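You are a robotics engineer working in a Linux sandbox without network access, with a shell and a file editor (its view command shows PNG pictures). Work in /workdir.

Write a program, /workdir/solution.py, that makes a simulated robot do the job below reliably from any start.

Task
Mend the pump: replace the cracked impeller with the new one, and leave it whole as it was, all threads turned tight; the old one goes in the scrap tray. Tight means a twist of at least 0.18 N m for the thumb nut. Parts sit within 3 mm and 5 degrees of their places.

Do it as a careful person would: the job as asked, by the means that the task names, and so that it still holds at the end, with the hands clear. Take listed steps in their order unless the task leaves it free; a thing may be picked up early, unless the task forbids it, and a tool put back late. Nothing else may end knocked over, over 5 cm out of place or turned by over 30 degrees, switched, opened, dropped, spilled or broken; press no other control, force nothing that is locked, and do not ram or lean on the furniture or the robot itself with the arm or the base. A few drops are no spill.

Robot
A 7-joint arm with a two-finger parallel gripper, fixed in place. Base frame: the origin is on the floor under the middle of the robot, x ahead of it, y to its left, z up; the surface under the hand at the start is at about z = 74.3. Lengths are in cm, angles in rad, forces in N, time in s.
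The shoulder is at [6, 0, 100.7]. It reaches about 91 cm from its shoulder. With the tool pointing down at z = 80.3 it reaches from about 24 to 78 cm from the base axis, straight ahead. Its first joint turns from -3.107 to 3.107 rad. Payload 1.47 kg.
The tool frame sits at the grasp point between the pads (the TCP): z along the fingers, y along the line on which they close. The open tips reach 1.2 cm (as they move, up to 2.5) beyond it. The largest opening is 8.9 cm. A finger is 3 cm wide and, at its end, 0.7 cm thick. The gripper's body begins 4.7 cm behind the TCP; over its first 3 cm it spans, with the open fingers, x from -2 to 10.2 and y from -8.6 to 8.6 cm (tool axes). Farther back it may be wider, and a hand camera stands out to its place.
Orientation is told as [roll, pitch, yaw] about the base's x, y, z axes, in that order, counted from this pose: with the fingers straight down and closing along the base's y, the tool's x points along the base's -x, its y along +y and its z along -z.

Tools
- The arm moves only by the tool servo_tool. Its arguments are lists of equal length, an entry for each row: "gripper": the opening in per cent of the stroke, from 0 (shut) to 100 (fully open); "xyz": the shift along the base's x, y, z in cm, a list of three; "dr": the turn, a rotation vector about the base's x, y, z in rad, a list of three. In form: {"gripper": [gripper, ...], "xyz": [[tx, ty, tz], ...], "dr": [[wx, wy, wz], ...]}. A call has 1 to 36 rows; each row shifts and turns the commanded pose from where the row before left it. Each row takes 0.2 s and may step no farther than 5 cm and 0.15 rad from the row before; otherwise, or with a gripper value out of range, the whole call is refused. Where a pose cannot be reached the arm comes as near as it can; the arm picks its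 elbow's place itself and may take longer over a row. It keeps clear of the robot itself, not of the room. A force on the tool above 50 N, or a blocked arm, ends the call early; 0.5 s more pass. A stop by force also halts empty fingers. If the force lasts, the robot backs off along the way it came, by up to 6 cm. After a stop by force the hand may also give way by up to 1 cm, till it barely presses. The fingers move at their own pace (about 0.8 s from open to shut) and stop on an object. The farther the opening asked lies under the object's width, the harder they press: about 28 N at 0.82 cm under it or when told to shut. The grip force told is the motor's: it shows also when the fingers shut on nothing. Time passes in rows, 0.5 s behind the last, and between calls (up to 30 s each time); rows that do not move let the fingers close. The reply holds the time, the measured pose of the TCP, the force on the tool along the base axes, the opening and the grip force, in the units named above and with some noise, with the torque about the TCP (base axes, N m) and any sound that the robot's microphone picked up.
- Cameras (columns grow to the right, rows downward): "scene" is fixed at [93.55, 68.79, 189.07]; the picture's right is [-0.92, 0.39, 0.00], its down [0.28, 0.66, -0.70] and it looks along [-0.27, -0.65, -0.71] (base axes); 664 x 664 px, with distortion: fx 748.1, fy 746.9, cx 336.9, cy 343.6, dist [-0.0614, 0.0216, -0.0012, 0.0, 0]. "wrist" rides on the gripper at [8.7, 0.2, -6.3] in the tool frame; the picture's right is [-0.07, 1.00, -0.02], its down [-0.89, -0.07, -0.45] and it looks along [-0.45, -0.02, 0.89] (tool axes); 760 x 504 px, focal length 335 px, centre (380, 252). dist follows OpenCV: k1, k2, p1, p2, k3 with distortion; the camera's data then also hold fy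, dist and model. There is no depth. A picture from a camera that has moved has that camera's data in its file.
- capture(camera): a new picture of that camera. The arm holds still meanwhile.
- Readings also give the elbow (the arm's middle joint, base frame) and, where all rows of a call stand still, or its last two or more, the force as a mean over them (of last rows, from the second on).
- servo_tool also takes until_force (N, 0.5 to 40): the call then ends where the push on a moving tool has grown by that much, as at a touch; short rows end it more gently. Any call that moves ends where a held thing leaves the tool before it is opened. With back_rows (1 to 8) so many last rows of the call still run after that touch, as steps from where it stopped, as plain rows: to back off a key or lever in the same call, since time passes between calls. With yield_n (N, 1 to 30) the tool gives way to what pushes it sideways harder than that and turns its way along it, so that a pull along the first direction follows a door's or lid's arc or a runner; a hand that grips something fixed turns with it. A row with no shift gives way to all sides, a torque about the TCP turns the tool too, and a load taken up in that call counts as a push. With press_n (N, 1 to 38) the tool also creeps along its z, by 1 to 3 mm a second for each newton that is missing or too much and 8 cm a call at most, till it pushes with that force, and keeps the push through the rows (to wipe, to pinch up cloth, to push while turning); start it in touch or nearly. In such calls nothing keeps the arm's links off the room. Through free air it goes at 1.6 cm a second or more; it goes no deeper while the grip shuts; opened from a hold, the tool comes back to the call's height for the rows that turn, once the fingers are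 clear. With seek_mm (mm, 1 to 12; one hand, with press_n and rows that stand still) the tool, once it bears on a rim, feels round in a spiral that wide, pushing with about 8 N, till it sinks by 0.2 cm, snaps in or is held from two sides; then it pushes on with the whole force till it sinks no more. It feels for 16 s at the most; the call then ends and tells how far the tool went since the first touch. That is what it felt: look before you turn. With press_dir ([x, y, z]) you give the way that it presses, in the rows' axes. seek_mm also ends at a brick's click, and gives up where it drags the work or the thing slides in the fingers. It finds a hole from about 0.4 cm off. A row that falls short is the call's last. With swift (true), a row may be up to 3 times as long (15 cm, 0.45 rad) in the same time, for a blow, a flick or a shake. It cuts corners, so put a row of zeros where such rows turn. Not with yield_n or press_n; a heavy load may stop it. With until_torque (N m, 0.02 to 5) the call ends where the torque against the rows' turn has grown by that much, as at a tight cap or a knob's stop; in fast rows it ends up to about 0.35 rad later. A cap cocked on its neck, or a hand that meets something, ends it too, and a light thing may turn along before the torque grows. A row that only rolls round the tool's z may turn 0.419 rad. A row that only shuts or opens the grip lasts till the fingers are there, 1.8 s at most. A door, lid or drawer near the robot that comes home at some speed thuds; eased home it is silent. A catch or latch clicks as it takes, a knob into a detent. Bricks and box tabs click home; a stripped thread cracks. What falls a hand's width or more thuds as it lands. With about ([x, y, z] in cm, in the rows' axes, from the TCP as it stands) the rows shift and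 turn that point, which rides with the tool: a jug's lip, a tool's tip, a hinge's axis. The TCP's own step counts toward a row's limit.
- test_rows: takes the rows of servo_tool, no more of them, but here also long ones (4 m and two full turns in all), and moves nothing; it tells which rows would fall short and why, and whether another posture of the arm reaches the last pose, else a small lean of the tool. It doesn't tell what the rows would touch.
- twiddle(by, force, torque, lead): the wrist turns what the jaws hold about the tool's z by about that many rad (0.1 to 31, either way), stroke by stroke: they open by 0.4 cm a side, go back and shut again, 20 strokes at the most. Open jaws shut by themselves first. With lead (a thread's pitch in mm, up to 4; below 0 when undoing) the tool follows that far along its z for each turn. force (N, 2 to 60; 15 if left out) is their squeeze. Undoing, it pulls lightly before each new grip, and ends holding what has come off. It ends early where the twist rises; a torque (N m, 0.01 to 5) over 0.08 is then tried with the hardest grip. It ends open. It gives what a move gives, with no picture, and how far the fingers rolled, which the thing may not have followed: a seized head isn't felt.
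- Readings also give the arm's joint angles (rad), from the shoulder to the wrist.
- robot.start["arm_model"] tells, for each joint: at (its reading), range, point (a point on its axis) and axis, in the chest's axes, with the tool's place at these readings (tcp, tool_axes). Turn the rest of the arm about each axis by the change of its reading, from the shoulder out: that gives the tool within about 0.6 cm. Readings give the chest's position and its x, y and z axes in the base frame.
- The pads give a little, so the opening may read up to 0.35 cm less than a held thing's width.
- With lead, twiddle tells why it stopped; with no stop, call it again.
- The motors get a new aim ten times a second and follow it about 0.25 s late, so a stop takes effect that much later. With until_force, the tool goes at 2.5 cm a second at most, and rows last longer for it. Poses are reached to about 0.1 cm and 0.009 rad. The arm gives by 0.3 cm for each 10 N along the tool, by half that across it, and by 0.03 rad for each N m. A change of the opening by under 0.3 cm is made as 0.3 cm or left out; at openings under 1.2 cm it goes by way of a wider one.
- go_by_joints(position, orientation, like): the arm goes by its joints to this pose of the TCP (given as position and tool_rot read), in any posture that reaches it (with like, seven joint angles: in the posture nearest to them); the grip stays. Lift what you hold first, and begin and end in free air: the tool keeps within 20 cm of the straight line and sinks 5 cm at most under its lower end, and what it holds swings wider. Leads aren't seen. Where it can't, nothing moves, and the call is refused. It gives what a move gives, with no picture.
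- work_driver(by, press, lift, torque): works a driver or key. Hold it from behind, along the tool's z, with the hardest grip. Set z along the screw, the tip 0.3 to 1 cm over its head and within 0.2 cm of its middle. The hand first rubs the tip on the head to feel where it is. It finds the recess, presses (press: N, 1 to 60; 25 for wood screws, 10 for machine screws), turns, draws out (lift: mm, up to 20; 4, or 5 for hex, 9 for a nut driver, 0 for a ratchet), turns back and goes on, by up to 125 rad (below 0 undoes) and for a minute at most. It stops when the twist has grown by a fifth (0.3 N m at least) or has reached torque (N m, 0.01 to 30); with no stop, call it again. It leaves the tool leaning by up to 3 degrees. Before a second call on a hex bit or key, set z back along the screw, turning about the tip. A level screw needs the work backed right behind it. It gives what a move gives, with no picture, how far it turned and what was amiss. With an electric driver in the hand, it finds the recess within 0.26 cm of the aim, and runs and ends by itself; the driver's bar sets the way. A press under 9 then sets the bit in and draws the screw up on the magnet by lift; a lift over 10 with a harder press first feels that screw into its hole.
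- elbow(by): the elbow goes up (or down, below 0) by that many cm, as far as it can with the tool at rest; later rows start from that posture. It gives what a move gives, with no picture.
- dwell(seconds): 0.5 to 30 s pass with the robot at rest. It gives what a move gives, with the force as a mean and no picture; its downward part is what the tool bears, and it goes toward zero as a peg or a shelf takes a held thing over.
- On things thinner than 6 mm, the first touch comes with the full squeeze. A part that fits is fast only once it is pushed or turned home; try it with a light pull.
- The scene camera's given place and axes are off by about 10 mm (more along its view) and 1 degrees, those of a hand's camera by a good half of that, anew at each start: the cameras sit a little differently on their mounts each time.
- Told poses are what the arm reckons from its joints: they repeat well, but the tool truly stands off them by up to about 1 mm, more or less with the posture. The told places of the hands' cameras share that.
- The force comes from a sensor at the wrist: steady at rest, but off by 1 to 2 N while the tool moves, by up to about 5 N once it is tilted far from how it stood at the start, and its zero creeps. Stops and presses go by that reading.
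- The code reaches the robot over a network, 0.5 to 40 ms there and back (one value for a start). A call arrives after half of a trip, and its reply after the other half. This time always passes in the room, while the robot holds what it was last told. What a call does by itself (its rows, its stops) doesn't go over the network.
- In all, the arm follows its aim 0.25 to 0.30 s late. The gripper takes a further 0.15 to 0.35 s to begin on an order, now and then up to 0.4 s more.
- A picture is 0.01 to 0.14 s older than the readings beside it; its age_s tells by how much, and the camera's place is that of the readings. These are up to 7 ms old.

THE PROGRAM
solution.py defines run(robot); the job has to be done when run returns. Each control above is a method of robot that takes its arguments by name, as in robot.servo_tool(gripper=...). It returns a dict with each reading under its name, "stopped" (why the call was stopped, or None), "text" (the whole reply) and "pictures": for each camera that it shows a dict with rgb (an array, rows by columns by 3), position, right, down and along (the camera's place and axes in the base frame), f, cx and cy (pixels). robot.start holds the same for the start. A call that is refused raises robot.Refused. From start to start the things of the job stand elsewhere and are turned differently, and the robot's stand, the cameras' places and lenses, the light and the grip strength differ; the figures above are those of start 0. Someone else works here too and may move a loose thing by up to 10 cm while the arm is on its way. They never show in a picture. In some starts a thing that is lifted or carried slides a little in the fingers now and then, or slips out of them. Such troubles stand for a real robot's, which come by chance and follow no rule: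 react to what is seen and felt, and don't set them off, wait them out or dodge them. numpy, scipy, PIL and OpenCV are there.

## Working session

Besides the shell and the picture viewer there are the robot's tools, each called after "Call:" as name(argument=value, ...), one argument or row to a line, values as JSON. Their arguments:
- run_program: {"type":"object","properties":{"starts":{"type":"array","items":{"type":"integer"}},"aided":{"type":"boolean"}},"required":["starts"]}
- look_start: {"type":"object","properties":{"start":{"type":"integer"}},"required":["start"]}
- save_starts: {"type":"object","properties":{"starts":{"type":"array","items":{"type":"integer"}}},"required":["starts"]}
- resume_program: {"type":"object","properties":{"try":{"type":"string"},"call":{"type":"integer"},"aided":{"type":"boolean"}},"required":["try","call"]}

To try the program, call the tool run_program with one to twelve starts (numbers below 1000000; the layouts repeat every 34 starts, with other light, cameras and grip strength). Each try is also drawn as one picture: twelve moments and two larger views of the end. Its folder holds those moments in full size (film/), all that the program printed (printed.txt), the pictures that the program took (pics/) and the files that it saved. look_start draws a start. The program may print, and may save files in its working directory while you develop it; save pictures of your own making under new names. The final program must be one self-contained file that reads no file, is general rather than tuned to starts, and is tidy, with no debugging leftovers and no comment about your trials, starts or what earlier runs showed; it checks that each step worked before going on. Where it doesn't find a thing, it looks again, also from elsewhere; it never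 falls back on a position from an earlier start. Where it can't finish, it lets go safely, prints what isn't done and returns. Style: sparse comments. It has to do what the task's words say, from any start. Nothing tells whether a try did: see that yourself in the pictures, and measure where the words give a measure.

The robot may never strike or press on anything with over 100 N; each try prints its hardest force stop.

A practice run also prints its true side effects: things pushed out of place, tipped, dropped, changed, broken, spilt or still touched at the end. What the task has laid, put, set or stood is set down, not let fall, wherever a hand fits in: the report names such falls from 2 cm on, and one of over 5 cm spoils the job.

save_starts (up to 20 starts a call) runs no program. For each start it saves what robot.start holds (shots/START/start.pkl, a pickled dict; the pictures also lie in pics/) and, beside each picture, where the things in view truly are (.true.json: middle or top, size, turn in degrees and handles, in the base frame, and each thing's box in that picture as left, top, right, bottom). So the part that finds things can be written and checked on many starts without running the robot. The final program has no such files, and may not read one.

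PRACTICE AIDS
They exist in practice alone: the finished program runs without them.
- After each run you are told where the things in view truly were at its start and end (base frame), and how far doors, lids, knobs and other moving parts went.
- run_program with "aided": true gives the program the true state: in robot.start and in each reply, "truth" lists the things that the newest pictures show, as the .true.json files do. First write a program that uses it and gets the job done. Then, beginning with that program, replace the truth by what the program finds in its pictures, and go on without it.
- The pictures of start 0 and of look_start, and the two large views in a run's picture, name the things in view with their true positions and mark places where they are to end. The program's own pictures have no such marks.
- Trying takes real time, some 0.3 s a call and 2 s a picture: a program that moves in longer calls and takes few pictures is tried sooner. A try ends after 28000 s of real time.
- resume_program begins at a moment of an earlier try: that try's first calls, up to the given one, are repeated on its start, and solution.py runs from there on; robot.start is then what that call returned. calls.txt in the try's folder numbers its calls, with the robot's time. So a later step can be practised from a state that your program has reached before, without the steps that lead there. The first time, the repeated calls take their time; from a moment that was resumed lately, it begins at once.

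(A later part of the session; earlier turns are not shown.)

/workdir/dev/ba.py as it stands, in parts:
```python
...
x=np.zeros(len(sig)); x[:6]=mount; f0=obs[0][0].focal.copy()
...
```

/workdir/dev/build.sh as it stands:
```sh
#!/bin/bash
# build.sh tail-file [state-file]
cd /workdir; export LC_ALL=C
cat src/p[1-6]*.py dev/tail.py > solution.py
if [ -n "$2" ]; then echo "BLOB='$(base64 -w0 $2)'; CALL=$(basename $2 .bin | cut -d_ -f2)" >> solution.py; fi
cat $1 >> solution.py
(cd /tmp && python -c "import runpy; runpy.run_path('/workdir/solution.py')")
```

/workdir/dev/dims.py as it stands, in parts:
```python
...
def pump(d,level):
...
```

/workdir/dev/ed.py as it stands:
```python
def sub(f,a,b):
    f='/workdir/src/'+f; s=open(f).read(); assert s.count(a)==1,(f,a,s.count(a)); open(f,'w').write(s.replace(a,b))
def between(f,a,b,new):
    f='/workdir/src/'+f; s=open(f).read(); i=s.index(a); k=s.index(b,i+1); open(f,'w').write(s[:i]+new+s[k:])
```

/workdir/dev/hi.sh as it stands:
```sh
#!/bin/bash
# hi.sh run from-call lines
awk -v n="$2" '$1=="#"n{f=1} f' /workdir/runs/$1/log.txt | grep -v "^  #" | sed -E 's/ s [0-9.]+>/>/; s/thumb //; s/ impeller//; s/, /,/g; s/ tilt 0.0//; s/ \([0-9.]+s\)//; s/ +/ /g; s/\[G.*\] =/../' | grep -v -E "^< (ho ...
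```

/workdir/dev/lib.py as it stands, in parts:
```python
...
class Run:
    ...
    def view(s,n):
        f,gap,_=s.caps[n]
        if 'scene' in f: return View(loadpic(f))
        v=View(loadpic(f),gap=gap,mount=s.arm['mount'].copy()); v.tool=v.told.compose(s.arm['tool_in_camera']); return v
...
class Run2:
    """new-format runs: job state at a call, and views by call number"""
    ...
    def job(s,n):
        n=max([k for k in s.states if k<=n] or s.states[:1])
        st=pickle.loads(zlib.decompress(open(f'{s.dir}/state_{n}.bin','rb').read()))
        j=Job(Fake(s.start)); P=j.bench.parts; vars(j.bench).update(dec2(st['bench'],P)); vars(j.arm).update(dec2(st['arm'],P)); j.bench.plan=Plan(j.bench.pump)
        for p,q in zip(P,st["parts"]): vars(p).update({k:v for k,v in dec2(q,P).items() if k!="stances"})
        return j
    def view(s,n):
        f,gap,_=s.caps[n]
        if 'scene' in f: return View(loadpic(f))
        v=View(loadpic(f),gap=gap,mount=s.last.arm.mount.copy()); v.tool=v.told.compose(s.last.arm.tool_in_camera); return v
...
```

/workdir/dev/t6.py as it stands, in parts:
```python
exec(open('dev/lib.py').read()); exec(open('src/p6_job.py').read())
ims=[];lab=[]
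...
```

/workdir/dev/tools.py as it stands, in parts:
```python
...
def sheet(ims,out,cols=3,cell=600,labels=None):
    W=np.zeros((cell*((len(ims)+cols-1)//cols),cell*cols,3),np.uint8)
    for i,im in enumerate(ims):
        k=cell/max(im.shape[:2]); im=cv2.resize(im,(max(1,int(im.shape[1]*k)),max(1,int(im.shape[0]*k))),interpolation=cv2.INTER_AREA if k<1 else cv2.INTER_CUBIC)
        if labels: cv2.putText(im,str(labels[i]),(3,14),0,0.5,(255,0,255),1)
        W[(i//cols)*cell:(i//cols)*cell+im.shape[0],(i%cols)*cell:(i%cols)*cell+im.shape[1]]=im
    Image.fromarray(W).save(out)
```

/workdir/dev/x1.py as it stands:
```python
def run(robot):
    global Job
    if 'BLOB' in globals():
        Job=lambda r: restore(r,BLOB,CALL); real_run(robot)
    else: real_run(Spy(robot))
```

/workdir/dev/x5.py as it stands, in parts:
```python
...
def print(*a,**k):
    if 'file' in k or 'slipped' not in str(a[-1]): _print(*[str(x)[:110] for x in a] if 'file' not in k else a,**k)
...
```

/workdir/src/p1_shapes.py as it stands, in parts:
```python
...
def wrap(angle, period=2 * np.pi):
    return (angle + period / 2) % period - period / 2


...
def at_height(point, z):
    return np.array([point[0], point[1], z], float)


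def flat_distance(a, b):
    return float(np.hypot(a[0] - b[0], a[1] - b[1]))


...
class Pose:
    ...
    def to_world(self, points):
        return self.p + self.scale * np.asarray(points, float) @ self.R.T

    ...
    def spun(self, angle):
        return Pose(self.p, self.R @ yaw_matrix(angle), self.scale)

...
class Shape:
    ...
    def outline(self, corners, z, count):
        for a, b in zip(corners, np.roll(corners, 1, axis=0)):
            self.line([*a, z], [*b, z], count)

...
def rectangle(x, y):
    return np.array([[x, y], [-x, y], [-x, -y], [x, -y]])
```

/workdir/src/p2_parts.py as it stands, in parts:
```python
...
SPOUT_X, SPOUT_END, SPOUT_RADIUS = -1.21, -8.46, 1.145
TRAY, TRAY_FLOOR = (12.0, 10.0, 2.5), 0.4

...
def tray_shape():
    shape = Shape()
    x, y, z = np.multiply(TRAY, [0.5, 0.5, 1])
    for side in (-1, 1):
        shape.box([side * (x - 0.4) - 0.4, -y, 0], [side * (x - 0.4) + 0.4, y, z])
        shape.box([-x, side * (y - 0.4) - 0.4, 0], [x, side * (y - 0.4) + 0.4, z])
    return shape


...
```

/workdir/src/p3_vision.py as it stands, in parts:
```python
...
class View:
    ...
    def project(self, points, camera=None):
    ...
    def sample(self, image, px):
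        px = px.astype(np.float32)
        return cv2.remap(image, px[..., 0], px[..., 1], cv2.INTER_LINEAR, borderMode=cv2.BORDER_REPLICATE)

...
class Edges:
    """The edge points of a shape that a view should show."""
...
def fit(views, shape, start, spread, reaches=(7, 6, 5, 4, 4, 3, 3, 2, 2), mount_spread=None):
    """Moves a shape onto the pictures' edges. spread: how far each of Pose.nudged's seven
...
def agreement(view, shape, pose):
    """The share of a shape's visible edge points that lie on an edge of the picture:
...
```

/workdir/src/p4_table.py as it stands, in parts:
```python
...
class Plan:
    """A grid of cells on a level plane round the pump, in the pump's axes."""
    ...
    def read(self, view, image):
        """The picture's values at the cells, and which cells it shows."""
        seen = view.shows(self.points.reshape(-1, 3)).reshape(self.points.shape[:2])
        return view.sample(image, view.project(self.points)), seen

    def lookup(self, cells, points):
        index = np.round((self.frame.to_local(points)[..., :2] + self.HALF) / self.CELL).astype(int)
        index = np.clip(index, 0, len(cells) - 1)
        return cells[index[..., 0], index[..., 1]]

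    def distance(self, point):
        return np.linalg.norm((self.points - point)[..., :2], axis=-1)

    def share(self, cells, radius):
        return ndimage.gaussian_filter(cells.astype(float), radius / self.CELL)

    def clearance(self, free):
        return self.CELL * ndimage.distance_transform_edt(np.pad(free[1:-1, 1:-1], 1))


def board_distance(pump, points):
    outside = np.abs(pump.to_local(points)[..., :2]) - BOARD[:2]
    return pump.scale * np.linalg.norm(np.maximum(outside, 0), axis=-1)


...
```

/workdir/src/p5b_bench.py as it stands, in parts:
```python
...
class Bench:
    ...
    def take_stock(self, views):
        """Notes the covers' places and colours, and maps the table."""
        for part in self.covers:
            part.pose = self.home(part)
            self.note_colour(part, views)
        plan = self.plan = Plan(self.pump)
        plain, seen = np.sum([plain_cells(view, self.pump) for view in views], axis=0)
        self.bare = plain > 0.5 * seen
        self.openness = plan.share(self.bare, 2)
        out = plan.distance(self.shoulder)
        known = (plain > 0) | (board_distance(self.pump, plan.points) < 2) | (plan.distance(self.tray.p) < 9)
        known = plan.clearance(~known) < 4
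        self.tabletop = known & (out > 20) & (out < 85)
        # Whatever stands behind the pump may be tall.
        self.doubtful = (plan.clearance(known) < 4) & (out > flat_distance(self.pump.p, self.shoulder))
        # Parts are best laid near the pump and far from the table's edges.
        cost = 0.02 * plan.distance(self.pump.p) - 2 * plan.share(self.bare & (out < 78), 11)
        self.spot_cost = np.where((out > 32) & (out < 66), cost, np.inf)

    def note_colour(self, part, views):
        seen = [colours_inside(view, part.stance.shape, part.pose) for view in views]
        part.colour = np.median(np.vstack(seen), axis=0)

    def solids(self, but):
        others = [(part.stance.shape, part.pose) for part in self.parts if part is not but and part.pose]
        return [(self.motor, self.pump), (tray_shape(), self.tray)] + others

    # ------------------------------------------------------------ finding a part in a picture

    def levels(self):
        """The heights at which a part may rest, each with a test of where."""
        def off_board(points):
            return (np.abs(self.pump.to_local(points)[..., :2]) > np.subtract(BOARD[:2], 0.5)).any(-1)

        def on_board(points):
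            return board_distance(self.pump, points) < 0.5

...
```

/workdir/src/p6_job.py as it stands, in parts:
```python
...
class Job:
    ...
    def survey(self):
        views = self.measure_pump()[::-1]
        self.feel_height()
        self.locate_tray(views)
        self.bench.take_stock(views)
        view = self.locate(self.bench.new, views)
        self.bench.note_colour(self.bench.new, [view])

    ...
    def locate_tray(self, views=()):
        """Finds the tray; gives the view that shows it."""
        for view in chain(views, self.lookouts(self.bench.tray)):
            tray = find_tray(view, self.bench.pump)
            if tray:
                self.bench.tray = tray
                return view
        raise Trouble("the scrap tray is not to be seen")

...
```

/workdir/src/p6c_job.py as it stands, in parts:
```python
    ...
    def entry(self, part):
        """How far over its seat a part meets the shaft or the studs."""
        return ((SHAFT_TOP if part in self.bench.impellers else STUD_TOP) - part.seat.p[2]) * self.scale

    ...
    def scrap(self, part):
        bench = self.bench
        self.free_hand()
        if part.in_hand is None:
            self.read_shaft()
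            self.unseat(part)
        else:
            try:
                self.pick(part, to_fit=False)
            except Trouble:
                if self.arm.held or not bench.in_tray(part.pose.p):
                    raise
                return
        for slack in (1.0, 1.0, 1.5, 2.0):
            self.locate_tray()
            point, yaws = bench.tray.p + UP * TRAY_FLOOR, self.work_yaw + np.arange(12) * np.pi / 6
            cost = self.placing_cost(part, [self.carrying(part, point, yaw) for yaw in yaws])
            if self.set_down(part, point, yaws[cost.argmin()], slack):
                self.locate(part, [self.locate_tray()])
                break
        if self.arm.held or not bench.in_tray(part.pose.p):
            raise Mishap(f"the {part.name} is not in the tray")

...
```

Call:
run_program(
  starts=[52,59,64,65,66,67,68,69,75,79,81,83],
)

```text
start 52: the program ran to its end; ended at 952 s after 512 calls; force stops 0; side effects: none; picture: runs/032_start52/film.png
truly, at the start (base frame, cm): new impeller middle [31.3, -29.4, 74.9], turned -97.0 degrees; pump housing middle [48.2, -38.3, 88.4], turned -136.0 degrees; pump strainer middle [49.8, -40.0, 90.3], turned -136.0 degrees; thumb nut middle [54.7, -35.3, 90.2], turned -136.0 degrees; thumb nut middle [45.0, -44.8, 90.2], turned -136.0 degrees; sump scrap top [35.1, -58.0, 73.9], turned -130.0 degrees
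truly, at the end (base frame, cm): pump housing middle [48.3, -38.3, 88.4], turned -136.0 degrees; pump strainer middle [49.9, -40.1, 90.3], turned -136.0 degrees; thumb nut middle [45.0, -44.8, 90.2], turned -103.0 degrees; cracked impeller middle [34.9, -58.0, 75.2], turned -136.0 degrees; sump scrap top [35.1, -58.0, 73.9], turned -130.0 degrees; scrap tray middle [35.1, -58.0, 74.7], turned -130.0 degrees; leaflet middle [84.3, -40.8, 85.9], turned -124.0 degrees
The pump is mended, and the cracked impeller is in the scrap tray.

start 59: the program ran to its end; ended at 934 s after 503 calls; force stops 0; side effects: none; picture: runs/032_start59/film.png
truly, at the start (base frame, cm): new impeller middle [43.5, -49.8, 74.4], turned -6.0 degrees; pump housing middle [57.0, -31.9, 86.2], turned -128.0 degrees; pump strainer middle [58.6, -33.2, 87.9], turned -128.0 degrees; thumb nut middle [62.2, -28.5, 87.8], turned -128.0 degrees; thumb nut middle [55.0, -37.9, 87.8], turned -128.0 degrees; sump scrap top [54.9, -58.9, 73.6], turned -114.0 degrees
truly, at the end (base frame, cm): pump housing middle [56.9, -31.9, 86.2], turned -128.0 degrees; pump strainer middle [58.6, -33.2, 87.9], turned -128.0 degrees; thumb nut middle [62.2, -28.5, 87.8], turned -7.0 degrees; thumb nut middle [55.0, -37.9, 87.8], turned -2.0 degrees; cracked impeller middle [54.6, -58.8, 74.8], turned -126.0 degrees; sump scrap top [54.9, -58.9, 73.6], turned -114.0 degrees; scrap tray middle [54.9, -58.9, 74.4], turned -114.0 degrees; leaflet middle [93.6, -26.6, 85.5], turned -134.0 degrees
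#185 step 4 the housing slipped from the fingers
The pump is mended, and the cracked impeller is in the scrap tray.

start 64: the program ran to its end; ended at 1380 s after 648 calls; force stops 0; side effects: none; picture: runs/032_start64/film.png
truly, at the start (base frame, cm): new impeller middle [33.5, -35.3, 74.3], turned -27.0 degrees; pump housing middle [57.7, -34.5, 86.2], turned -133.0 degrees; pump strainer middle [59.2, -35.9, 87.8], turned -133.0 degrees; thumb nut middle [63.3, -31.5, 87.8], turned -133.0 degrees; thumb nut middle [55.1, -40.3, 87.8], turned -133.0 degrees; sump scrap top [41.6, -47.3, 73.4], turned 90.0 degrees
truly, at the end (base frame, cm): pump housing middle [57.7, -34.5, 86.2], turned -133.0 degrees; pump strainer middle [59.2, -36.0, 87.9], turned -133.0 degrees; thumb nut middle [63.3, -31.5, 87.8], turned 49.0 degrees; thumb nut middle [55.1, -40.3, 87.8], turned -51.0 degrees; cracked impeller middle [41.6, -47.2, 74.6], turned -133.0 degrees; sump scrap top [41.6, -47.3, 73.4], turned 90.0 degrees; scrap tray middle [41.6, -47.3, 74.3], turned 90.0 degrees; leaflet middle [86.0, -36.1, 85.5], turned -133.0 degrees
#132 step 2 the thumb nut slipped from the fingers
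#487 step 10 the thumb nut slipped from the fingers
#508 step 10 the thumb nut slipped from the fingers
The pump is mended, and the cracked impeller is in the scrap tray.

start 65: the program ran to its end; ended at 916 s after 497 calls; force stops 0; side effects: none; picture: runs/032_start65/film.png
truly, at the start (base frame, cm): new impeller middle [12.9, -46.2, 75.4], turned -106.0 degrees; pump housing middle [35.0, -50.4, 88.5], turned -150.0 degrees; pump strainer middle [36.2, -52.4, 90.4], turned -150.0 degrees; thumb nut middle [41.9, -49.0, 90.4], turned -150.0 degrees; thumb nut middle [30.5, -55.7, 90.4], turned -150.0 degrees; sump scrap top [17.9, -61.6, 74.4], turned 139.0 degrees
truly, at the end (base frame, cm): pump housing middle [35.1, -50.3, 88.6], turned -149.0 degrees; pump strainer middle [36.3, -52.4, 90.4], turned -149.0 degrees; thumb nut middle [41.9, -49.0, 90.4], turned 148.0 degrees; thumb nut middle [30.5, -55.7, 90.4], turned -23.0 degrees; cracked impeller middle [18.0, -61.6, 75.7], turned -149.0 degrees; sump scrap top [17.9, -61.6, 74.4], turned 139.0 degrees; scrap tray middle [17.9, -61.6, 75.2], turned 139.0 degrees
The pump is mended, and the cracked impeller is in the scrap tray.

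start 66: the program ran to its end; ended at 946 s after 496 calls; force stops 0; side effects: none; picture: runs/032_start66/film.png
truly, at the start (base frame, cm): new impeller middle [23.4, -39.9, 76.2], turned -165.0 degrees; pump housing middle [41.8, -44.2, 88.7], turned -141.0 degrees; pump strainer middle [43.2, -45.9, 90.5], turned -141.0 degrees; thumb nut middle [48.1, -41.9, 90.5], turned -141.0 degrees; thumb nut middle [38.3, -49.9, 90.5], turned -141.0 degrees; sump scrap top [31.5, -60.2, 75.3], turned 50.0 degrees
truly, at the end (base frame, cm): pump housing middle [41.8, -44.1, 88.7], turned -141.0 degrees; pump strainer middle [43.2, -45.9, 90.5], turned -141.0 degrees; thumb nut middle [48.1, -41.9, 90.5], turned 172.0 degrees; thumb nut middle [38.3, -49.9, 90.5], turned 180.0 degrees; cracked impeller middle [31.3, -60.4, 76.6], turned -171.0 degrees; sump scrap top [31.5, -60.2, 75.3], turned 50.0 degrees; scrap tray middle [31.5, -60.2, 76.2], turned 50.0 degrees; leaflet middle [76.4, -43.2, 87.6], turned -134.0 degrees
The pump is mended, and the cracked impeller is in the scrap tray.

start 67: the program ran to its end; ended at 928 s after 503 calls; force stops 0; side effects: none; picture: runs/032_start67/film.png
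truly, at the start (base frame, cm): new impeller middle [32.2, -48.7, 75.4], turned -101.0 degrees; pump housing middle [50.2, -32.9, 88.2], turned -132.0 degrees; pump strainer middle [51.9, -34.4, 90.1], turned -132.0 degrees; thumb nut middle [56.2, -29.7, 90.0], turned -132.0 degrees; thumb nut middle [47.5, -39.2, 90.0], turned -132.0 degrees; sump scrap top [45.6, -57.2, 74.5], turned -145.0 degrees
truly, at the end (base frame, cm): pump housing middle [50.2, -32.9, 88.2], turned -132.0 degrees; pump strainer middle [51.9, -34.5, 90.1], turned -132.0 degrees; thumb nut middle [47.5, -39.2, 90.0], turned -101.0 degrees; cracked impeller middle [45.5, -57.2, 75.8], turned -133.0 degrees; sump scrap top [45.6, -57.2, 74.5], turned -145.0 degrees; scrap tray middle [45.6, -57.2, 75.3], turned -145.0 degrees; leaflet middle [83.4, -21.3, 86.5], turned -115.0 degrees
The pump is mended, and the cracked impeller is in the scrap tray.

start 68: the program ran to its end; ended at 981 s after 539 calls; force stops 0; side effects: none; picture: runs/032_start68/film.png
truly, at the start (base frame, cm): new impeller middle [24.9, -33.9, 75.6], turned 53.0 degrees; pump housing middle [58.3, -28.2, 89.0], turned -133.0 degrees; pump strainer middle [60.0, -29.8, 90.9], turned -133.0 degrees; thumb nut middle [64.7, -24.9, 90.9], turned -133.0 degrees; thumb nut middle [55.4, -34.6, 90.9], turned -133.0 degrees; sump scrap top [41.4, -40.6, 74.7], turned -129.0 degrees
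truly, at the end (base frame, cm): pump housing middle [58.4, -28.1, 89.0], turned -134.0 degrees; pump strainer middle [60.1, -29.7, 90.9], turned -134.0 degrees; thumb nut middle [64.7, -24.9, 90.9], turned -54.0 degrees; thumb nut middle [55.4, -34.6, 90.9], turned -86.0 degrees; cracked impeller middle [41.3, -40.7, 76.0], turned -104.0 degrees; sump scrap top [41.4, -40.6, 74.7], turned -129.0 degrees; scrap tray middle [41.4, -40.6, 75.5], turned -129.0 degrees; leaflet middle [95.5, -24.8, 87.0], turned -143.0 degrees
#437 step 10 the thumb nut has shifted in the fingers
The pump is mended, and the cracked impeller is in the scrap tray.

start 69: the program ran to its end; ended at 932 s after 493 calls; force stops 0; side effects: none; picture: runs/032_start69/film.png
truly, at the start (base frame, cm): new impeller middle [22.3, -37.0, 74.9], turned -13.0 degrees; pump housing middle [49.6, -23.8, 87.1], turned -121.0 degrees; pump strainer middle [51.4, -24.9, 88.8], turned -121.0 degrees; thumb nut middle [54.6, -19.7, 88.8], turned -121.0 degrees; thumb nut middle [48.2, -30.1, 88.8], turned -121.0 degrees; sump scrap top [38.6, -42.0, 74.1], turned -27.0 degrees; scrap tray middle [38.6, -42.0, 75.0], turned -27.0 degrees
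truly, at the end (base frame, cm): pump housing middle [49.7, -23.8, 87.1], turned -121.0 degrees; pump strainer middle [51.4, -24.9, 88.8], turned -121.0 degrees; thumb nut middle [54.6, -19.7, 88.8], turned -72.0 degrees; thumb nut middle [48.2, -30.1, 88.8], turned -68.0 degrees; cracked impeller middle [38.4, -42.1, 75.3], turned -121.0 degrees; sump scrap top [38.6, -42.0, 74.1], turned -27.0 degrees; scrap tray middle [38.6, -42.0, 75.0], turned -27.0 degrees; leaflet middle [78.5, -20.7, 86.8], turned -113.0 degrees
The pump is mended, and the cracked impeller is in the scrap tray.

start 75: the program ran to its end; ended at 832 s after 461 calls; force stops 0; side effects: none; picture: runs/032_start75/film.png
truly, at the start (base frame, cm): new impeller middle [31.7, -38.4, 74.7], turned 54.0 degrees; pump housing middle [51.9, -43.6, 87.8], turned -132.0 degrees; pump strainer middle [53.6, -45.1, 89.6], turned -132.0 degrees; thumb nut middle [58.0, -40.2, 89.5], turned -132.0 degrees; thumb nut middle [49.2, -50.0, 89.5], turned -132.0 degrees; sump scrap top [36.8, -59.5, 73.7], turned 48.0 degrees
truly, at the end (base frame, cm): pump housing middle [51.9, -43.6, 87.8], turned -131.0 degrees; pump strainer middle [53.6, -45.1, 89.6], turned -131.0 degrees; thumb nut middle [58.0, -40.2, 89.6], turned -68.0 degrees; thumb nut middle [49.2, -50.0, 89.6], turned -71.0 degrees; cracked impeller middle [37.0, -59.3, 75.1], turned -132.0 degrees; sump scrap top [36.8, -59.5, 73.7], turned 48.0 degrees; scrap tray middle [36.8, -59.5, 74.6], turned 48.0 degrees; leaflet middle [80.1, -47.3, 86.5], turned -133.0 degrees
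The pump is mended, and the cracked impeller is in the scrap tray.

start 79: the program ran to its end; ended at 997 s after 520 calls; force stops 0; side effects: none; picture: runs/032_start79/film.png
truly, at the start (base frame, cm): new impeller middle [39.0, -45.3, 74.7], turned 134.0 degrees; pump housing middle [53.7, -39.0, 86.7], turned -127.0 degrees; pump strainer middle [55.3, -40.3, 88.4], turned -127.0 degrees; thumb nut middle [58.9, -35.4, 88.3], turned -127.0 degrees; thumb nut middle [51.8, -45.1, 88.3], turned -127.0 degrees; sump scrap top [43.3, -61.0, 73.9], turned -125.0 degrees
truly, at the end (base frame, cm): pump housing middle [53.6, -39.0, 86.7], turned -127.0 degrees; pump strainer middle [55.3, -40.3, 88.4], turned -126.0 degrees; thumb nut middle [58.9, -35.4, 88.3], turned -72.0 degrees; thumb nut middle [51.8, -45.1, 88.3], turned -106.0 degrees; cracked impeller middle [43.5, -60.7, 75.1], turned -127.0 degrees; sump scrap top [43.3, -61.0, 73.9], turned -125.0 degrees; scrap tray middle [43.3, -61.0, 74.7], turned -125.0 degrees; leaflet middle [84.5, -32.7, 86.1], turned -115.0 degrees
#71 step 1 the thumb nut slipped from the fingers
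#300 step 8 the strainer slipped from the fingers
The pump is mended, and the cracked impeller is in the scrap tray.

start 81: the program ran to its end; ended at 554 s after 273 calls; force stops 0; side effects: none; picture: runs/032_start81/film.png
truly, at the start (base frame, cm): new impeller middle [21.0, -47.9, 76.3], turned -78.0 degrees; pump housing middle [45.0, -38.8, 90.1], turned -138.0 degrees; pump strainer middle [46.7, -40.6, 92.1], turned -138.0 degrees; thumb nut middle [51.8, -36.0, 92.0], turned -138.0 degrees; thumb nut middle [41.5, -45.3, 92.0], turned -138.0 degrees; sump scrap top [36.1, -52.9, 76.1], turned 106.0 degrees
truly, at the end (base frame, cm): new impeller middle [21.0, -47.9, 76.3], turned -78.0 degrees; pump housing middle [62.5, -5.0, 76.9], turned 177.0 degrees; pump strainer middle [44.9, -17.9, 76.4], turned -138.0 degrees; thumb nut middle [53.4, -18.2, 75.8], turned 53.0 degrees; thumb nut middle [59.1, -15.7, 75.8], turned 67.0 degrees; cracked impeller middle [35.8, -52.9, 77.4], turned 164.0 degrees; sump scrap top [36.1, -52.9, 76.1], turned 106.0 degrees; scrap tray middle [36.1, -52.9, 76.9], turned 106.0 degrees
#273 step 5 the scrap tray is not to be seen
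Stopped: the scrap tray is not to be seen. Not done: put the cracked impeller in the tray; fit the new impeller; fit the housing; fit the strainer; screw on the first thumb nut; screw on the second thumb nut; tighten the first thumb nut; tighten the second thumb nut.

start 83: the program ran to its end; ended at 997 s after 538 calls; force stops 0; side effects: none; picture: runs/032_start83/film.png
truly, at the start (base frame, cm): new impeller middle [44.5, -25.8, 74.8], turned 10.0 degrees; pump housing middle [60.6, -29.7, 87.9], turned -128.0 degrees; pump strainer middle [62.4, -31.1, 89.7], turned -128.0 degrees; thumb nut middle [66.4, -25.9, 89.6], turned -128.0 degrees; thumb nut middle [58.4, -36.3, 89.6], turned -128.0 degrees; sump scrap top [59.2, -54.1, 73.9], turned -163.0 degrees
truly, at the end (base frame, cm): pump housing middle [60.5, -29.7, 87.9], turned -128.0 degrees; pump strainer middle [62.3, -31.0, 89.7], turned -128.0 degrees; thumb nut middle [66.4, -25.9, 89.6], turned 61.0 degrees; thumb nut middle [58.4, -36.3, 89.6], turned 60.0 degrees; cracked impeller middle [58.8, -54.0, 75.2], turned -94.0 degrees; sump scrap top [59.2, -54.1, 73.9], turned -163.0 degrees; scrap tray middle [59.2, -54.1, 74.8], turned -163.0 degrees; leaflet middle [86.9, -32.1, 85.9], turned -130.0 degrees
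The pump is mended, and the cracked impeller is in the scrap tray.
```

```bash
cd /workdir && dev/hi.sh 032_start81 200 12; ls runs/032_start52/film | tail -4; cat > dev/t16.py <<'EOF'
exec(open('dev/lib.py').read())
r=Run2(32,81); ns=[n for n in r.caps if n>205]; print(ns); ns=ns[-10:][:4]
ims=[r.view(n).rgb for n in ns]
for s in (52,67):
    f=sorted(glob.glob(f'runs/032_start{s}/film/*.png'))[-1]; ims.append(np.array(Image.open(f).convert('RGB'))); print(f,ims[-1].shape)
sheet(ims,'v/a.png',2,600,ns+[52,67])
im=np.array(Image.open('v/a.png')); Image.fromarray(np.vstack([im[:400],im[600:1000],im[1200:]])).save('v/a.png')
EOF
python dev/t16.py
```

```text
< check_grip housing = None <[0.06,-0.03,-5.05] yaw -0.1>
=== STEP 5 put the cracked in the tray @ 206
> scrap cracked @ 206
< seek cracked True [st0.00] = 0.67 st0.00 <[46.69,-40.61,88.45] yaw 42.5> 
> unseat cracked @ 211
< check_grip cracked = None <[0.05,-0.0,-4.26] yaw -179.9>
< set_down cracked [35.93,-53.09,75.38] 2.84 1.0 = False 
< check_grip cracked = None <[0.06,-0.0,-4.26] yaw -179.8 tilt 0.2>
< set_down cracked [35.87,-52.88,75.38] 2.84 1.0 = False 
< check_grip cracked = None <[0.05,-0.01,-4.26] yaw -179.7 tilt 1.1>
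!!! Trouble the scrap tray is not to be seen
> withdraw @ 273
08_500s.png
09_626s.png
10_869s.png
11_952s.png
[211, 232, 234, 239, 241, 246, 248, 255, 257, 259, 261, 263, 265, 267, 269, 271, 273]
runs/032_start52/film/11_952s.png (400, 640, 3)
runs/032_start67/film/11_928s.png (400, 640, 3)
```

View /workdir/v/a.png

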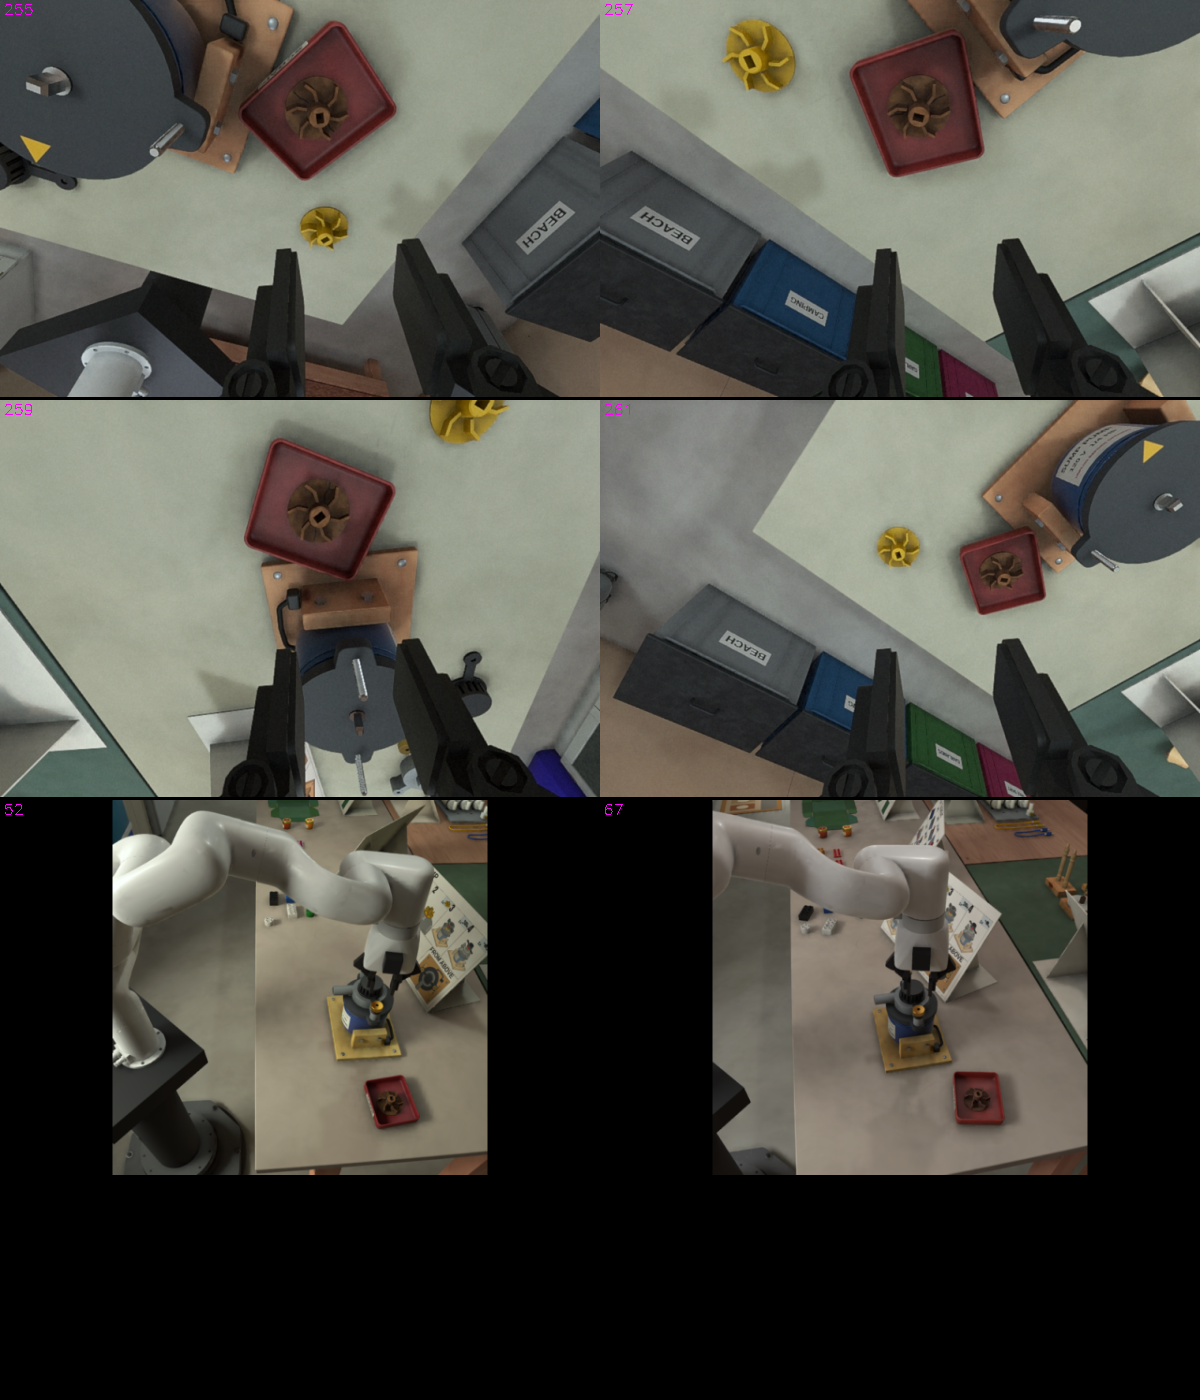

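```bash
cd /workdir && cat > dev/t20.py <<'EOF'
exec(open('dev/lib.py').read())
old_find=find_tray
def find_tray(view, pump):
    """The pose of the red tray, with x along its length."""
    plan = Plan(pump, lift=0.7 * TRAY[2])
    tone, seen = plan.read(view, view.tone)
    red, green, blue = tone.transpose(2, 0, 1)
    redness = seen * np.minimum(red - green - 0.7 * np.maximum(green - blue, 0), 1.5 * (red - blue))
    best, least = None, 3.5
    for limit in (0.2, 0.28, 0.36, 0.45, 0.6):
        labels, count = ndimage.label(ndimage.binary_opening(ndimage.binary_fill_holes(ndimage.binary_closing(redness > limit)), iterations=2))
        for label in range(1, count + 1):
            cells = labels == label
            if not seen[ndimage.binary_dilation(cells, iterations=2)].all():
                continue
            (u, v), size, angle = cv2.minAreaRect(plan.local[cells][:, :2].astype(np.float32))
            misfit = np.abs(np.sort(size)[::-1] - TRAY[:2]).sum()
            if misfit < least and cells.sum() * plan.CELL ** 2 > 0.8 * np.prod(size):
                yaw = pump.yaw + np.radians(angle + 90 * (size[0] < size[1]))
                best, least = Pose(at_height(plan.frame.to_world([u, v, 0]), pump.p[2]), yaw), misfit
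    return best
if __name__=='__main__':
  for d in sorted(glob.glob('runs/02[23]_*')+glob.glob('runs/03[12]_*'))[int(sys.argv[1])::2]:
    run,s=int(d[5:8]),int(d.split('start')[1]); r=Run2(run,s); b=r.last.bench; cnt=np.zeros(2,int); bad=[]; col=[]; err=[]
    for n in list(r.caps)[:26]:
        v=r.view(n)
        for k,f in enumerate((old_find,find_tray)):
            t=f(v,b.pump)
            if t:
                e=flat_distance(t.p,b.tray.p); a=abs(wrap(t.yaw-b.tray.yaw,np.pi))
                if e<1.5: cnt[k]+=1
                if e>1.5 or a>0.3: bad.append(('ON'[k],n,round(e),round(a,1)))
                if k and e<1.5:
                    c=v.sample(v.tone,v.project(b.tray.to_world([[4.3,0,.4],[-4.3,0,.4],[0,3.6,.4],[0,-3.6,.4]]))[None])[0]; col.append(np.median(np.c_[c[:,0]-c[:,1],c[:,1]-c[:,2]],0))
    print(s,cnt,np.median(col,0).round(2),*bad[:5])
EOF
(python dev/t20.py 0 > /tmp/a0 & python dev/t20.py 1 > /tmp/a1; wait); cat /tmp/a0 /tmp/a1 | sed "s/'//g; s/, /,/g"
```

```text
0 [8 8] [0.6  0.03]
13 [8 7] [ 0.55 -0.  ]
1 [8 8] [ 0.72 -0.16] (N,218,18,0.9)
20 [6 6] [0.73 0.2 ]
22 [6 5] [ 0.55 -0.01]
24 [ 9 11] [0.46 0.06]
27 [6 6] [0.74 0.2 ]
29 [6 6] [0.51 0.21]
36 [6 6] [ 0.77 -0.13]
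38 [8 7] [ 0.64 -0.06]
40 [4 4] [0.7  0.08]
43 [6 6] [0.69 0.28]
46 [5 5] [ 0.46 -0.01]
50 [7 7] [0.65 0.01]
52 [6 6] [0.66 0.05]
64 [8 8] [ 0.65 -0.11]
66 [4 4] [0.65 0.22]
68 [9 8] [ 0.72 -0.15]
75 [7 7] [0.57 0.1 ]
81 [ 8 11] [0.46 0.01]
11 [5 5] [0.55 0.2 ]
15 [4 4] [ 0.69 -0.19]
19 [7 7] [0.88 0.03]
21 [6 6] [ 0.63 -0.08]
23 [7 8] [0.82 0.15]
26 [7 7] [0.52 0.16]
28 [5 6] [ 0.52 -0.02] (O,14,0,1.6)
7 [7 6] [0.61 0.21]
37 [7 7] [0.67 0.04]
39 [ 7 10] [0.63 0.19]
42 [6 6] [0.71 0.08]
44 [6 6] [0.69 0.07]
48 [7 6] [0.64 0.  ]
51 [7 6] [0.56 0.04]
59 [5 7] [ 0.69 -0.06]
65 [7 7] [ 0.53 -0.09]
67 [4 4] [0.67 0.1 ] (O,12,38,1.1)
69 [7 6] [0.68 0.15]
79 [5 6] [0.48 0.04] (O,186,0,0.4)
83 [4 4] [0.7  0.03]
```

```bash
cd /workdir && cat > /tmp/e1.py <<'EOF'
exec(open('/workdir/dev/ed.py').read())
sub('p2_parts.py',"""    x, y, z = np.multiply(TRAY, [0.5, 0.5, 1])
""","""    x, y, z = np.multiply(TRAY, [0.5, 0.5, 1])
    shape.outline(rectangle(x, y), z, 10)
""")
f='/workdir/src/p4_table.py'; s=open(f).read()
open(f,'w').write(s[:s.index("def find_tray(")]+'''def red_patches(view, pump):
    """The poses on the table of red patches of about the tray's size."""
    plan = Plan(pump, lift=0.7 * TRAY[2])
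    tone, seen = plan.read(view, view.tone)
    red, green, blue = tone.transpose(2, 0, 1)
    redness = seen * np.minimum(red - green - 0.7 * np.maximum(green - blue, 0), 1.5 * (red - blue))
    for limit in (0.2, 0.28, 0.36, 0.45, 0.6):
        filled = ndimage.binary_fill_holes(ndimage.binary_closing(redness > limit))
        labels, count = ndimage.label(ndimage.binary_opening(filled, iterations=2))
        for label in range(1, count + 1):
            cells = plan.local[labels == label][:, :2]
            (u, v), size, angle = cv2.minAreaRect(cells.astype(np.float32))
            if np.abs(np.sort(size)[::-1] - TRAY[:2]).sum() < 4.5 and len(cells) * plan.CELL ** 2 > 0.6 * np.prod(size):
                yield Pose(at_height(plan.frame.to_world([u, v, 0]), pump.p[2]), pump.yaw + np.radians(angle))


def find_tray(view, pump):
    """The pose of the tray, with x along its length; None if it is not made out."""
    shape = tray_shape()
    poses = [fit([view], shape, patch.spun(angle), [1, 1, 0, 0, 0, 0.2, 0.02], (14, 12, 9, 6, 4, 3, 2))
             for patch in red_patches(view, pump) for angle in (0, np.pi / 2)]
    rated = [(agreement(view, shape, pose) - 2 * abs(pose.scale - 1), pose) for pose in poses]
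    merit, best = max(rated, key=lambda entry: entry[0], default=(0, None))
    DBG[:] = [merit, best]
    return best if merit > 0.3 else None


DBG = []
''')
EOF
python /tmp/e1.py; cat > dev/t20.py <<'EOF'
exec(open('dev/lib.py').read())
for d in sorted(glob.glob('runs/02[23]_*')+glob.glob('runs/03[12]_*'))[int(sys.argv[1])::2]:
    run,s=int(d[5:8]),int(d.split('start')[1]); r=Run2(run,s); b=r.last.bench; good=[]; bad=[]; sc=[]
    for n in list(r.caps)[:26]:
        v=r.view(n); find_tray(v,b.pump); m,t=DBG
        if t:
            e=flat_distance(t.p,b.tray.p); a=abs(wrap(t.yaw-b.tray.yaw,np.pi))
            if e<1.5 and a<0.3: good.append(int(m*100)); sc.append(t.scale)
            else: bad.append((n,int(m*100),round(e)))
    print(s,*sorted(good),'s%.2f'%np.median(sc),*[x for x in bad if x[1]>5])
EOF
(python dev/t20.py 0 > /tmp/a0 & python dev/t20.py 1 > /tmp/a1; wait); cat /tmp/a0 /tmp/a1 | sed "s/'//g; s/, /,/g"
```

```text
0 57 58 61 61 66 67 69 71 87 s0.99 (6,36,2) (16,17,5) (175,25,2) (181,26,2) (291,85,2)
13 43 64 66 68 70 72 73 74 76 77 s0.99 (10,17,3) (12,35,48)
1 61 63 64 73 78 78 80 84 88 88 90 s1.00 (4,10,4) (16,25,3) (218,25,4) (227,20,14)
20 50 66 67 70 85 86 86 s0.96
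22 27 56 66 72 72 74 74 76 80 85 s0.95 (292,37,59)
24 62 66 69 72 75 76 76 77 77 78 83 86 87 s0.96 (2,23,2) (4,22,2) (16,68,1)
27 58 66 71 81 86 86 s0.99 (85,42,2) (158,50,5) (174,41,2) (221,52,1) (228,56,1)
29 65 70 76 79 90 90 90 90 s0.99 (193,33,4)
36 75 79 79 81 82 89 s0.98 (14,50,0)
38 59 61 62 75 78 83 84 87 91 93 s1.00 (8,33,2)
40 73 76 76 78 86 86 88 89 s1.00 (12,44,1) (129,25,27) (203,26,3) (263,72,28) (291,73,27)
43 67 69 74 76 76 79 81 84 s0.94 (2,15,3)
46 49 59 69 79 79 83 89 91 92 92 92 s0.99
50 60 61 63 64 65 68 70 70 73 s0.97 (2,81,1) (8,76,1) (10,62,1) (12,53,1) (16,73,2) (210,53,2)
52 45 52 57 61 66 71 79 81 84 s0.96 (228,69,1)
64 54 56 58 64 70 73 73 84 s0.98
66 48 51 57 57 58 58 61 63 64 s0.98 (14,58,1)
68 55 58 61 64 66 76 87 90 92 s0.99 (279,36,4)
75 77 84 86 86 89 89 92 92 93 s1.00
81 31 59 60 60 62 63 68 73 74 78 79 79 80 80 s1.00 (2,31,4) (267,32,2)
11 44 69 75 83 83 87 88 s0.98 (2,18,3)
15 41 49 61 69 69 73 75 78 80 83 s0.99 (261,41,4) (324,32,4)
19 60 62 63 65 67 68 74 84 s0.96 (4,69,1)
21 51 52 54 56 72 s0.96 (10,36,50) (16,35,14) (121,56,25) (137,26,25) (195,56,1) (269,44,48)
23 49 51 51 58 62 66 66 71 72 75 s0.98 (228,51,1) (241,29,4)
26 25 54 55 63 84 84 s1.00 (10,29,49) (199,45,1) (206,52,1) (220,34,48)
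28 52 55 58 62 65 66 77 79 84 s0.99 (191,50,1)
7 77 80 83 87 87 88 88 92 s0.99 (2,17,2) (4,8,3)
37 55 62 63 67 74 77 78 83 s0.98 (207,42,4)
39 52 55 56 70 71 77 78 78 83 86 86 86 89 91 91 92 s0.98
42 49 51 57 63 79 86 s0.98 (193,48,1) (263,36,50)
44 58 61 64 66 72 74 78 79 83 s0.95 (137,78,4)
48 67 68 71 72 74 77 78 82 88 88 s0.98
51 57 70 73 79 81 87 88 s0.99 (16,30,17) (87,64,31) (172,24,31) (191,27,29) (232,18,19)
59 59 60 64 66 75 76 77 78 80 86 87 88 s1.01 (8,82,2) (237,24,4)
65 41 42 49 51 54 56 60 75 75 83 s0.94 (4,41,1)
67 71 71 76 80 87 89 89 s0.98 (2,22,3) (4,25,3) (12,30,1) (231,15,4)
69 64 77 85 86 87 87 88 91 s0.99 (276,35,48)
79 46 47 58 60 61 77 78 80 s0.98 (197,53,1)
83 58 62 72 73 73 76 81 89 91 91 s0.99 (247,66,2)
```

```bash
cd /workdir && cat > /tmp/e1.py <<'EOF'
exec(open('/workdir/dev/ed.py').read())
f='/workdir/src/p4_table.py'; s=open(f).read()
open(f,'w').write(s[:s.index("def find_tray(")])
f='p5b_bench.py'
sub(f,"""        known = (plain > 0) | (board_distance(self.pump, plan.points) < 2) | (plan.distance(self.tray.p) < 9)
        known = plan.clearance(~known) < 4
""","""        known = plan.clearance((plain == 0) & (board_distance(self.pump, plan.points) > 2)) < 4
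""")
sub(f,"""    # ------------------------------------------------------------ finding a part in a picture
""","""    # ------------------------------------------------------------ finding things in a picture

    def find_tray(self, view):
        \"\"\"Notes where the tray stands; tells whether the view shows all of it.\"\"\"
        shape, spread = tray_shape(), [1, 1, 0, 0, 0, 0.2, 0.02]
        amid_table = self.plan.share(self.bare, 7) > 0.12
        poses = [fit([view], shape, patch.spun(angle), spread, (14, 12, 9, 6, 4, 3, 2))
                 for patch in red_patches(view, self.pump) for angle in (0, np.pi / 2)]
        rated = [(agreement(view, shape, pose) - 2 * abs(pose.scale - 1), pose) for pose in poses
                 if self.plan.lookup(amid_table, pose.p) and Edges(view, shape, pose).keep.mean() > 0.9]
        merit, best = max(rated, key=lambda entry: entry[0], default=(0, None))
        DBG[:] = [merit, best, best and self.plan.lookup(self.plan.share(self.bare, 7), best.p)]
        if merit > 0.42:
            self.tray = best
            self.tabletop |= self.plan.distance(best.p) < 12
        return merit > 0.42
""")
sub('p2_parts.py',"(12.0, 10.0, 2.5)","(11.8, 9.8, 2.5)")
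f='p6_job.py'
sub(f,"""        self.locate_tray(views)
        self.bench.take_stock(views)
""","""        self.bench.take_stock(views)
        self.locate_tray(views)
""")
sub(f,"""            tray = find_tray(view, self.bench.pump)
            if tray:
                self.bench.tray = tray
                return view
""","""            if self.bench.find_tray(view):
                return view
""")
sub('p6c_job.py',"for slack in (1.0, 1.0, 1.5, 2.0):","for slack in (1.5, 1.5, 2.0):")
EOF
python /tmp/e1.py; cat > dev/t20.py <<'EOF'
exec(open('dev/lib.py').read()); DBG=[]
for d in sorted(glob.glob('runs/02[23]_*')+glob.glob('runs/03[12]_*'))[int(sys.argv[1])::2]:
    run,s=int(d[5:8]),int(d.split('start')[1]); r=Run2(run,s); b=r.last.bench; good=[]; bad=[]; sc=[]; T=b.tray; am=[]; first=None
    for n in list(r.caps)[:26]:
        v=r.view(n); b.find_tray(v); m,t,a_=DBG
        if t:
            e=flat_distance(t.p,T.p); a=abs(wrap(t.yaw-T.yaw,np.pi))
            if e<1.5 and a<0.3: good.append(int(m*100)); sc.append(t.scale); am.append(a_)
            else: bad.append((n,int(m*100),round(e,1),round(a,1)))
    print(s,len(good),np.percentile(good,[0,50,100]).astype(int),'s%.2f a%.2f'%(np.median(sc),min(am)),*[x for x in bad if x[1]>30])
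EOF
(python dev/t20.py 0 > /tmp/a0 & python dev/t20.py 1 > /tmp/a1; wait); cat /tmp/a0 /tmp/a1 | sed "s/'//g; s/, /,/g"
```

```text
0 8 [64 69 88] s1.00 a0.31
13 8 [34 75 79] s1.01 a0.28
1 8 [70 76 85] s1.01 a0.34
20 7 [51 71 90] s0.97 a0.31
22 6 [58 76 89] s0.97 a0.21
24 13 [64 72 88] s0.97 a0.34
27 6 [56 66 91] s0.99 a0.19
29 7 [76 90 91] s1.00 a0.25
36 5 [77 80 86] s0.99 a0.29 (14,50,0.2,1.6)
38 8 [49 77 88] s1.02 a0.31 (201,48,2.0,0.0)
40 4 [76 79 88] s0.99 a0.28
43 6 [70 78 80] s0.95 a0.35 (231,72,1.4,1.6)
46 8 [57 84 95] s1.00 a0.30 (2,43,0.9,1.6)
50 8 [56 65 68] s0.98 a0.36 (10,62,1.0,1.6)
52 7 [46 58 87] s0.98 a0.33
64 8 [66 72 87] s0.99 a0.32
66 6 [50 59 63] s0.99 a0.28
68 9 [55 71 93] s1.00 a0.31
75 8 [75 84 93] s1.01 a0.30
81 11 [35 72 78] s1.01 a0.28 (8,35,0.5,1.6) (14,55,1.1,1.5)
11 5 [53 85 89] s0.99 a0.31 (12,38,0.8,1.5)
15 5 [47 53 85] s0.98 a0.12
19 8 [47 61 87] s0.98 a0.38 (198,60,0.8,1.6)
21 5 [50 60 72] s0.97 a0.33 (195,54,0.7,1.5)
23 8 [60 64 80] s1.00 a0.32
26 6 [50 60 79] s1.01 a0.32 (206,51,0.5,1.6)
28 6 [41 66 83] s0.99 a0.33
7 7 [84 88 94] s1.00 a0.33
37 7 [67 72 80] s1.00 a0.28 (238,40,0.9,1.5)
39 12 [52 84 94] s0.99 a0.35
42 6 [56 62 87] s0.98 a0.30 (204,62,1.3,1.6)
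44 7 [62 79 86] s0.96 a0.25
48 7 [61 73 80] s0.99 a0.28 (227,40,0.1,1.6)
51 6 [65 79 87] s1.01 a0.28 (8,56,0.7,1.6) (16,32,17.4,0.3)
59 8 [48 63 84] s1.02 a0.36 (10,48,1.4,1.6)
65 6 [43 55 81] s0.96 a0.35 (208,53,0.9,1.6) (215,56,0.9,1.6)
67 4 [80 83 86] s1.00 a0.34 (215,45,0.9,1.6)
69 7 [74 81 85] s1.01 a0.34
79 7 [43 58 70] s0.98 a0.35
83 4 [84 88 93] s1.00 a0.17 (2,44,0.6,1.5) (4,67,1.2,1.6)
```

```bash
cd /workdir && cat > /tmp/e1.py <<'EOF'
exec(open('/workdir/dev/ed.py').read())
f='p5b_bench.py'
between(f,"    def find_tray(","    def levels(",'''    def find_tray(self, view):
        """Notes where the tray stands; tells whether the view shows all of it."""
        shape, spread = tray_shape(), [1, 1, 0, 0, 0, 0.2, 0.02]
        poses = [fit([view], shape, patch.spun(angle), spread, (14, 12, 9, 6, 4, 3, 2))
                 for patch in red_patches(view, self.pump) for angle in (0, np.pi / 2)]
        best = max(poses, key=lambda pose: agreement(view, shape, pose) - 2 * abs(pose.scale - 1), default=None)
        if not best or agreement(view, shape, best) < 0.45 or Edges(view, shape, best).keep.mean() < 0.85:
            return False
        self.tray = best
        return True

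''')
EOF
python /tmp/e1.py; cat > dev/t20.py <<'EOF'
exec(open('dev/lib.py').read()); DBG=[]
for d in sorted(glob.glob('runs/02[23]_*')+glob.glob('runs/03[12]_*'))[int(sys.argv[1])::2]:
    run,s=int(d[5:8]),int(d.split('start')[1]); r=Run2(run,s); b=r.job(0).bench; good=[]; bad=[]; T=r.last.bench.tray; am=[]
    b.take_stock([r.view(n) for n in list(r.caps)[:8]]); sh=b.plan.share(b.tabletop,5); sb=b.plan.share(b.bare,7)
    for n in list(r.caps)[:26]:
        v=r.view(n)
        if b.find_tray(v):
            t=b.tray; e=flat_distance(t.p,T.p); a=abs(wrap(t.yaw-T.yaw,np.pi)); k=[round(float(b.plan.lookup(x,t.p)),2) for x in (sh,sb)]
            if e<1.5 and a<0.3: good.append(n); am.append(k)
            else: bad.append((n,round(e,1),round(a,1),*(k if e>3 else [])))
    print(s,sum(n<18 for n in good),len(good),*min(am),*bad)
EOF
(python dev/t20.py 0 > /tmp/a0 & python dev/t20.py 1 > /tmp/a1; wait); cat /tmp/a0 /tmp/a1 | sed "s/'//g; s/, /,/g" | paste -sd'|'
```

```text
0 4 8 0.72 0.31|13 2 7 0.85 0.28|1 4 8 0.74 0.34|20 3 6 0.68 0.31|22 3 6 0.73 0.21|24 4 13 0.76 0.34|27 3 6 0.72 0.19|29 3 7 0.72 0.25|36 3 6 0.63 0.29 (14,0.2,1.6)|38 5 9 0.55 0.32 (201,2.0,0.0)|40 2 5 0.67 0.28|43 3 7 0.7 0.35|46 4 8 0.74 0.3|50 2 8 0.64 0.36 (10,1.0,1.6)|52 4 7 0.71 0.33|64 4 8 0.78 0.32|66 4 7 0.71 0.28|68 4 9 0.69 0.31|75 4 9 0.67 0.3|81 1 11 0.84 0.28 (14,1.1,1.5)|11 3 6 0.67 0.31|15 2 5 0.58 0.12|19 5 7 0.71 0.38 (198,0.8,1.6)|21 3 5 0.8 0.33 (121,25.5,1.5,1.0,0.35) (195,0.7,1.5)|23 4 9 0.68 0.32|26 3 6 0.79 0.32 (206,0.5,1.6)|28 3 6 0.73 0.33|7 4 7 0.73 0.33|37 4 7 0.66 0.28|39 4 12 0.75 0.35|42 3 6 0.69 0.3|44 3 8 0.63 0.25|48 3 7 0.74 0.28|51 3 6 0.75 0.28 (8,0.7,1.6)|59 3 10 0.71 0.36|65 4 6 0.77 0.35 (208,0.9,1.6) (215,0.9,1.6)|67 2 5 0.67 0.34|69 4 7 0.75 0.34|79 3 7 0.75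 0.35|83 3 6 0.53 0.17
```

```bash
cd /workdir && cat > /tmp/e1.py <<'EOF'
exec(open('/workdir/dev/ed.py').read())
f='p5b_bench.py'
between(f,"    def find_tray(","    def levels(",'''    def find_tray(self, view):
        """Notes where the tray stands; tells whether the view shows all of it."""
        shape, on_table = tray_shape(), self.plan.share(self.tabletop, 5) > 0.2
        patches = [patch for patch in red_patches(view, self.pump)
                   if self.plan.lookup(on_table, patch.p) and board_distance(self.pump, patch.p) > 1]
        poses = [fit([view], shape, patch.spun(angle), [1, 1, 0, 0, 0, 0.2, 0.02], (14, 12, 9, 6, 4, 3, 2))
                 for patch in patches for angle in (0, np.pi / 2)]
        best = max(poses, key=lambda pose: agreement(view, shape, pose) - 2 * abs(pose.scale - 1), default=None)
        if not best or agreement(view, shape, best) < 0.42 or Edges(view, shape, best).keep.mean() < 0.85:
            return False
        self.tray = best
        self.tabletop |= self.plan.distance(best.p) < 12
        return True

''')
EOF
python /tmp/e1.py; grep -n DBG src/*.py; dev/build.sh dev/x1.py
```

```text
(no output)
```

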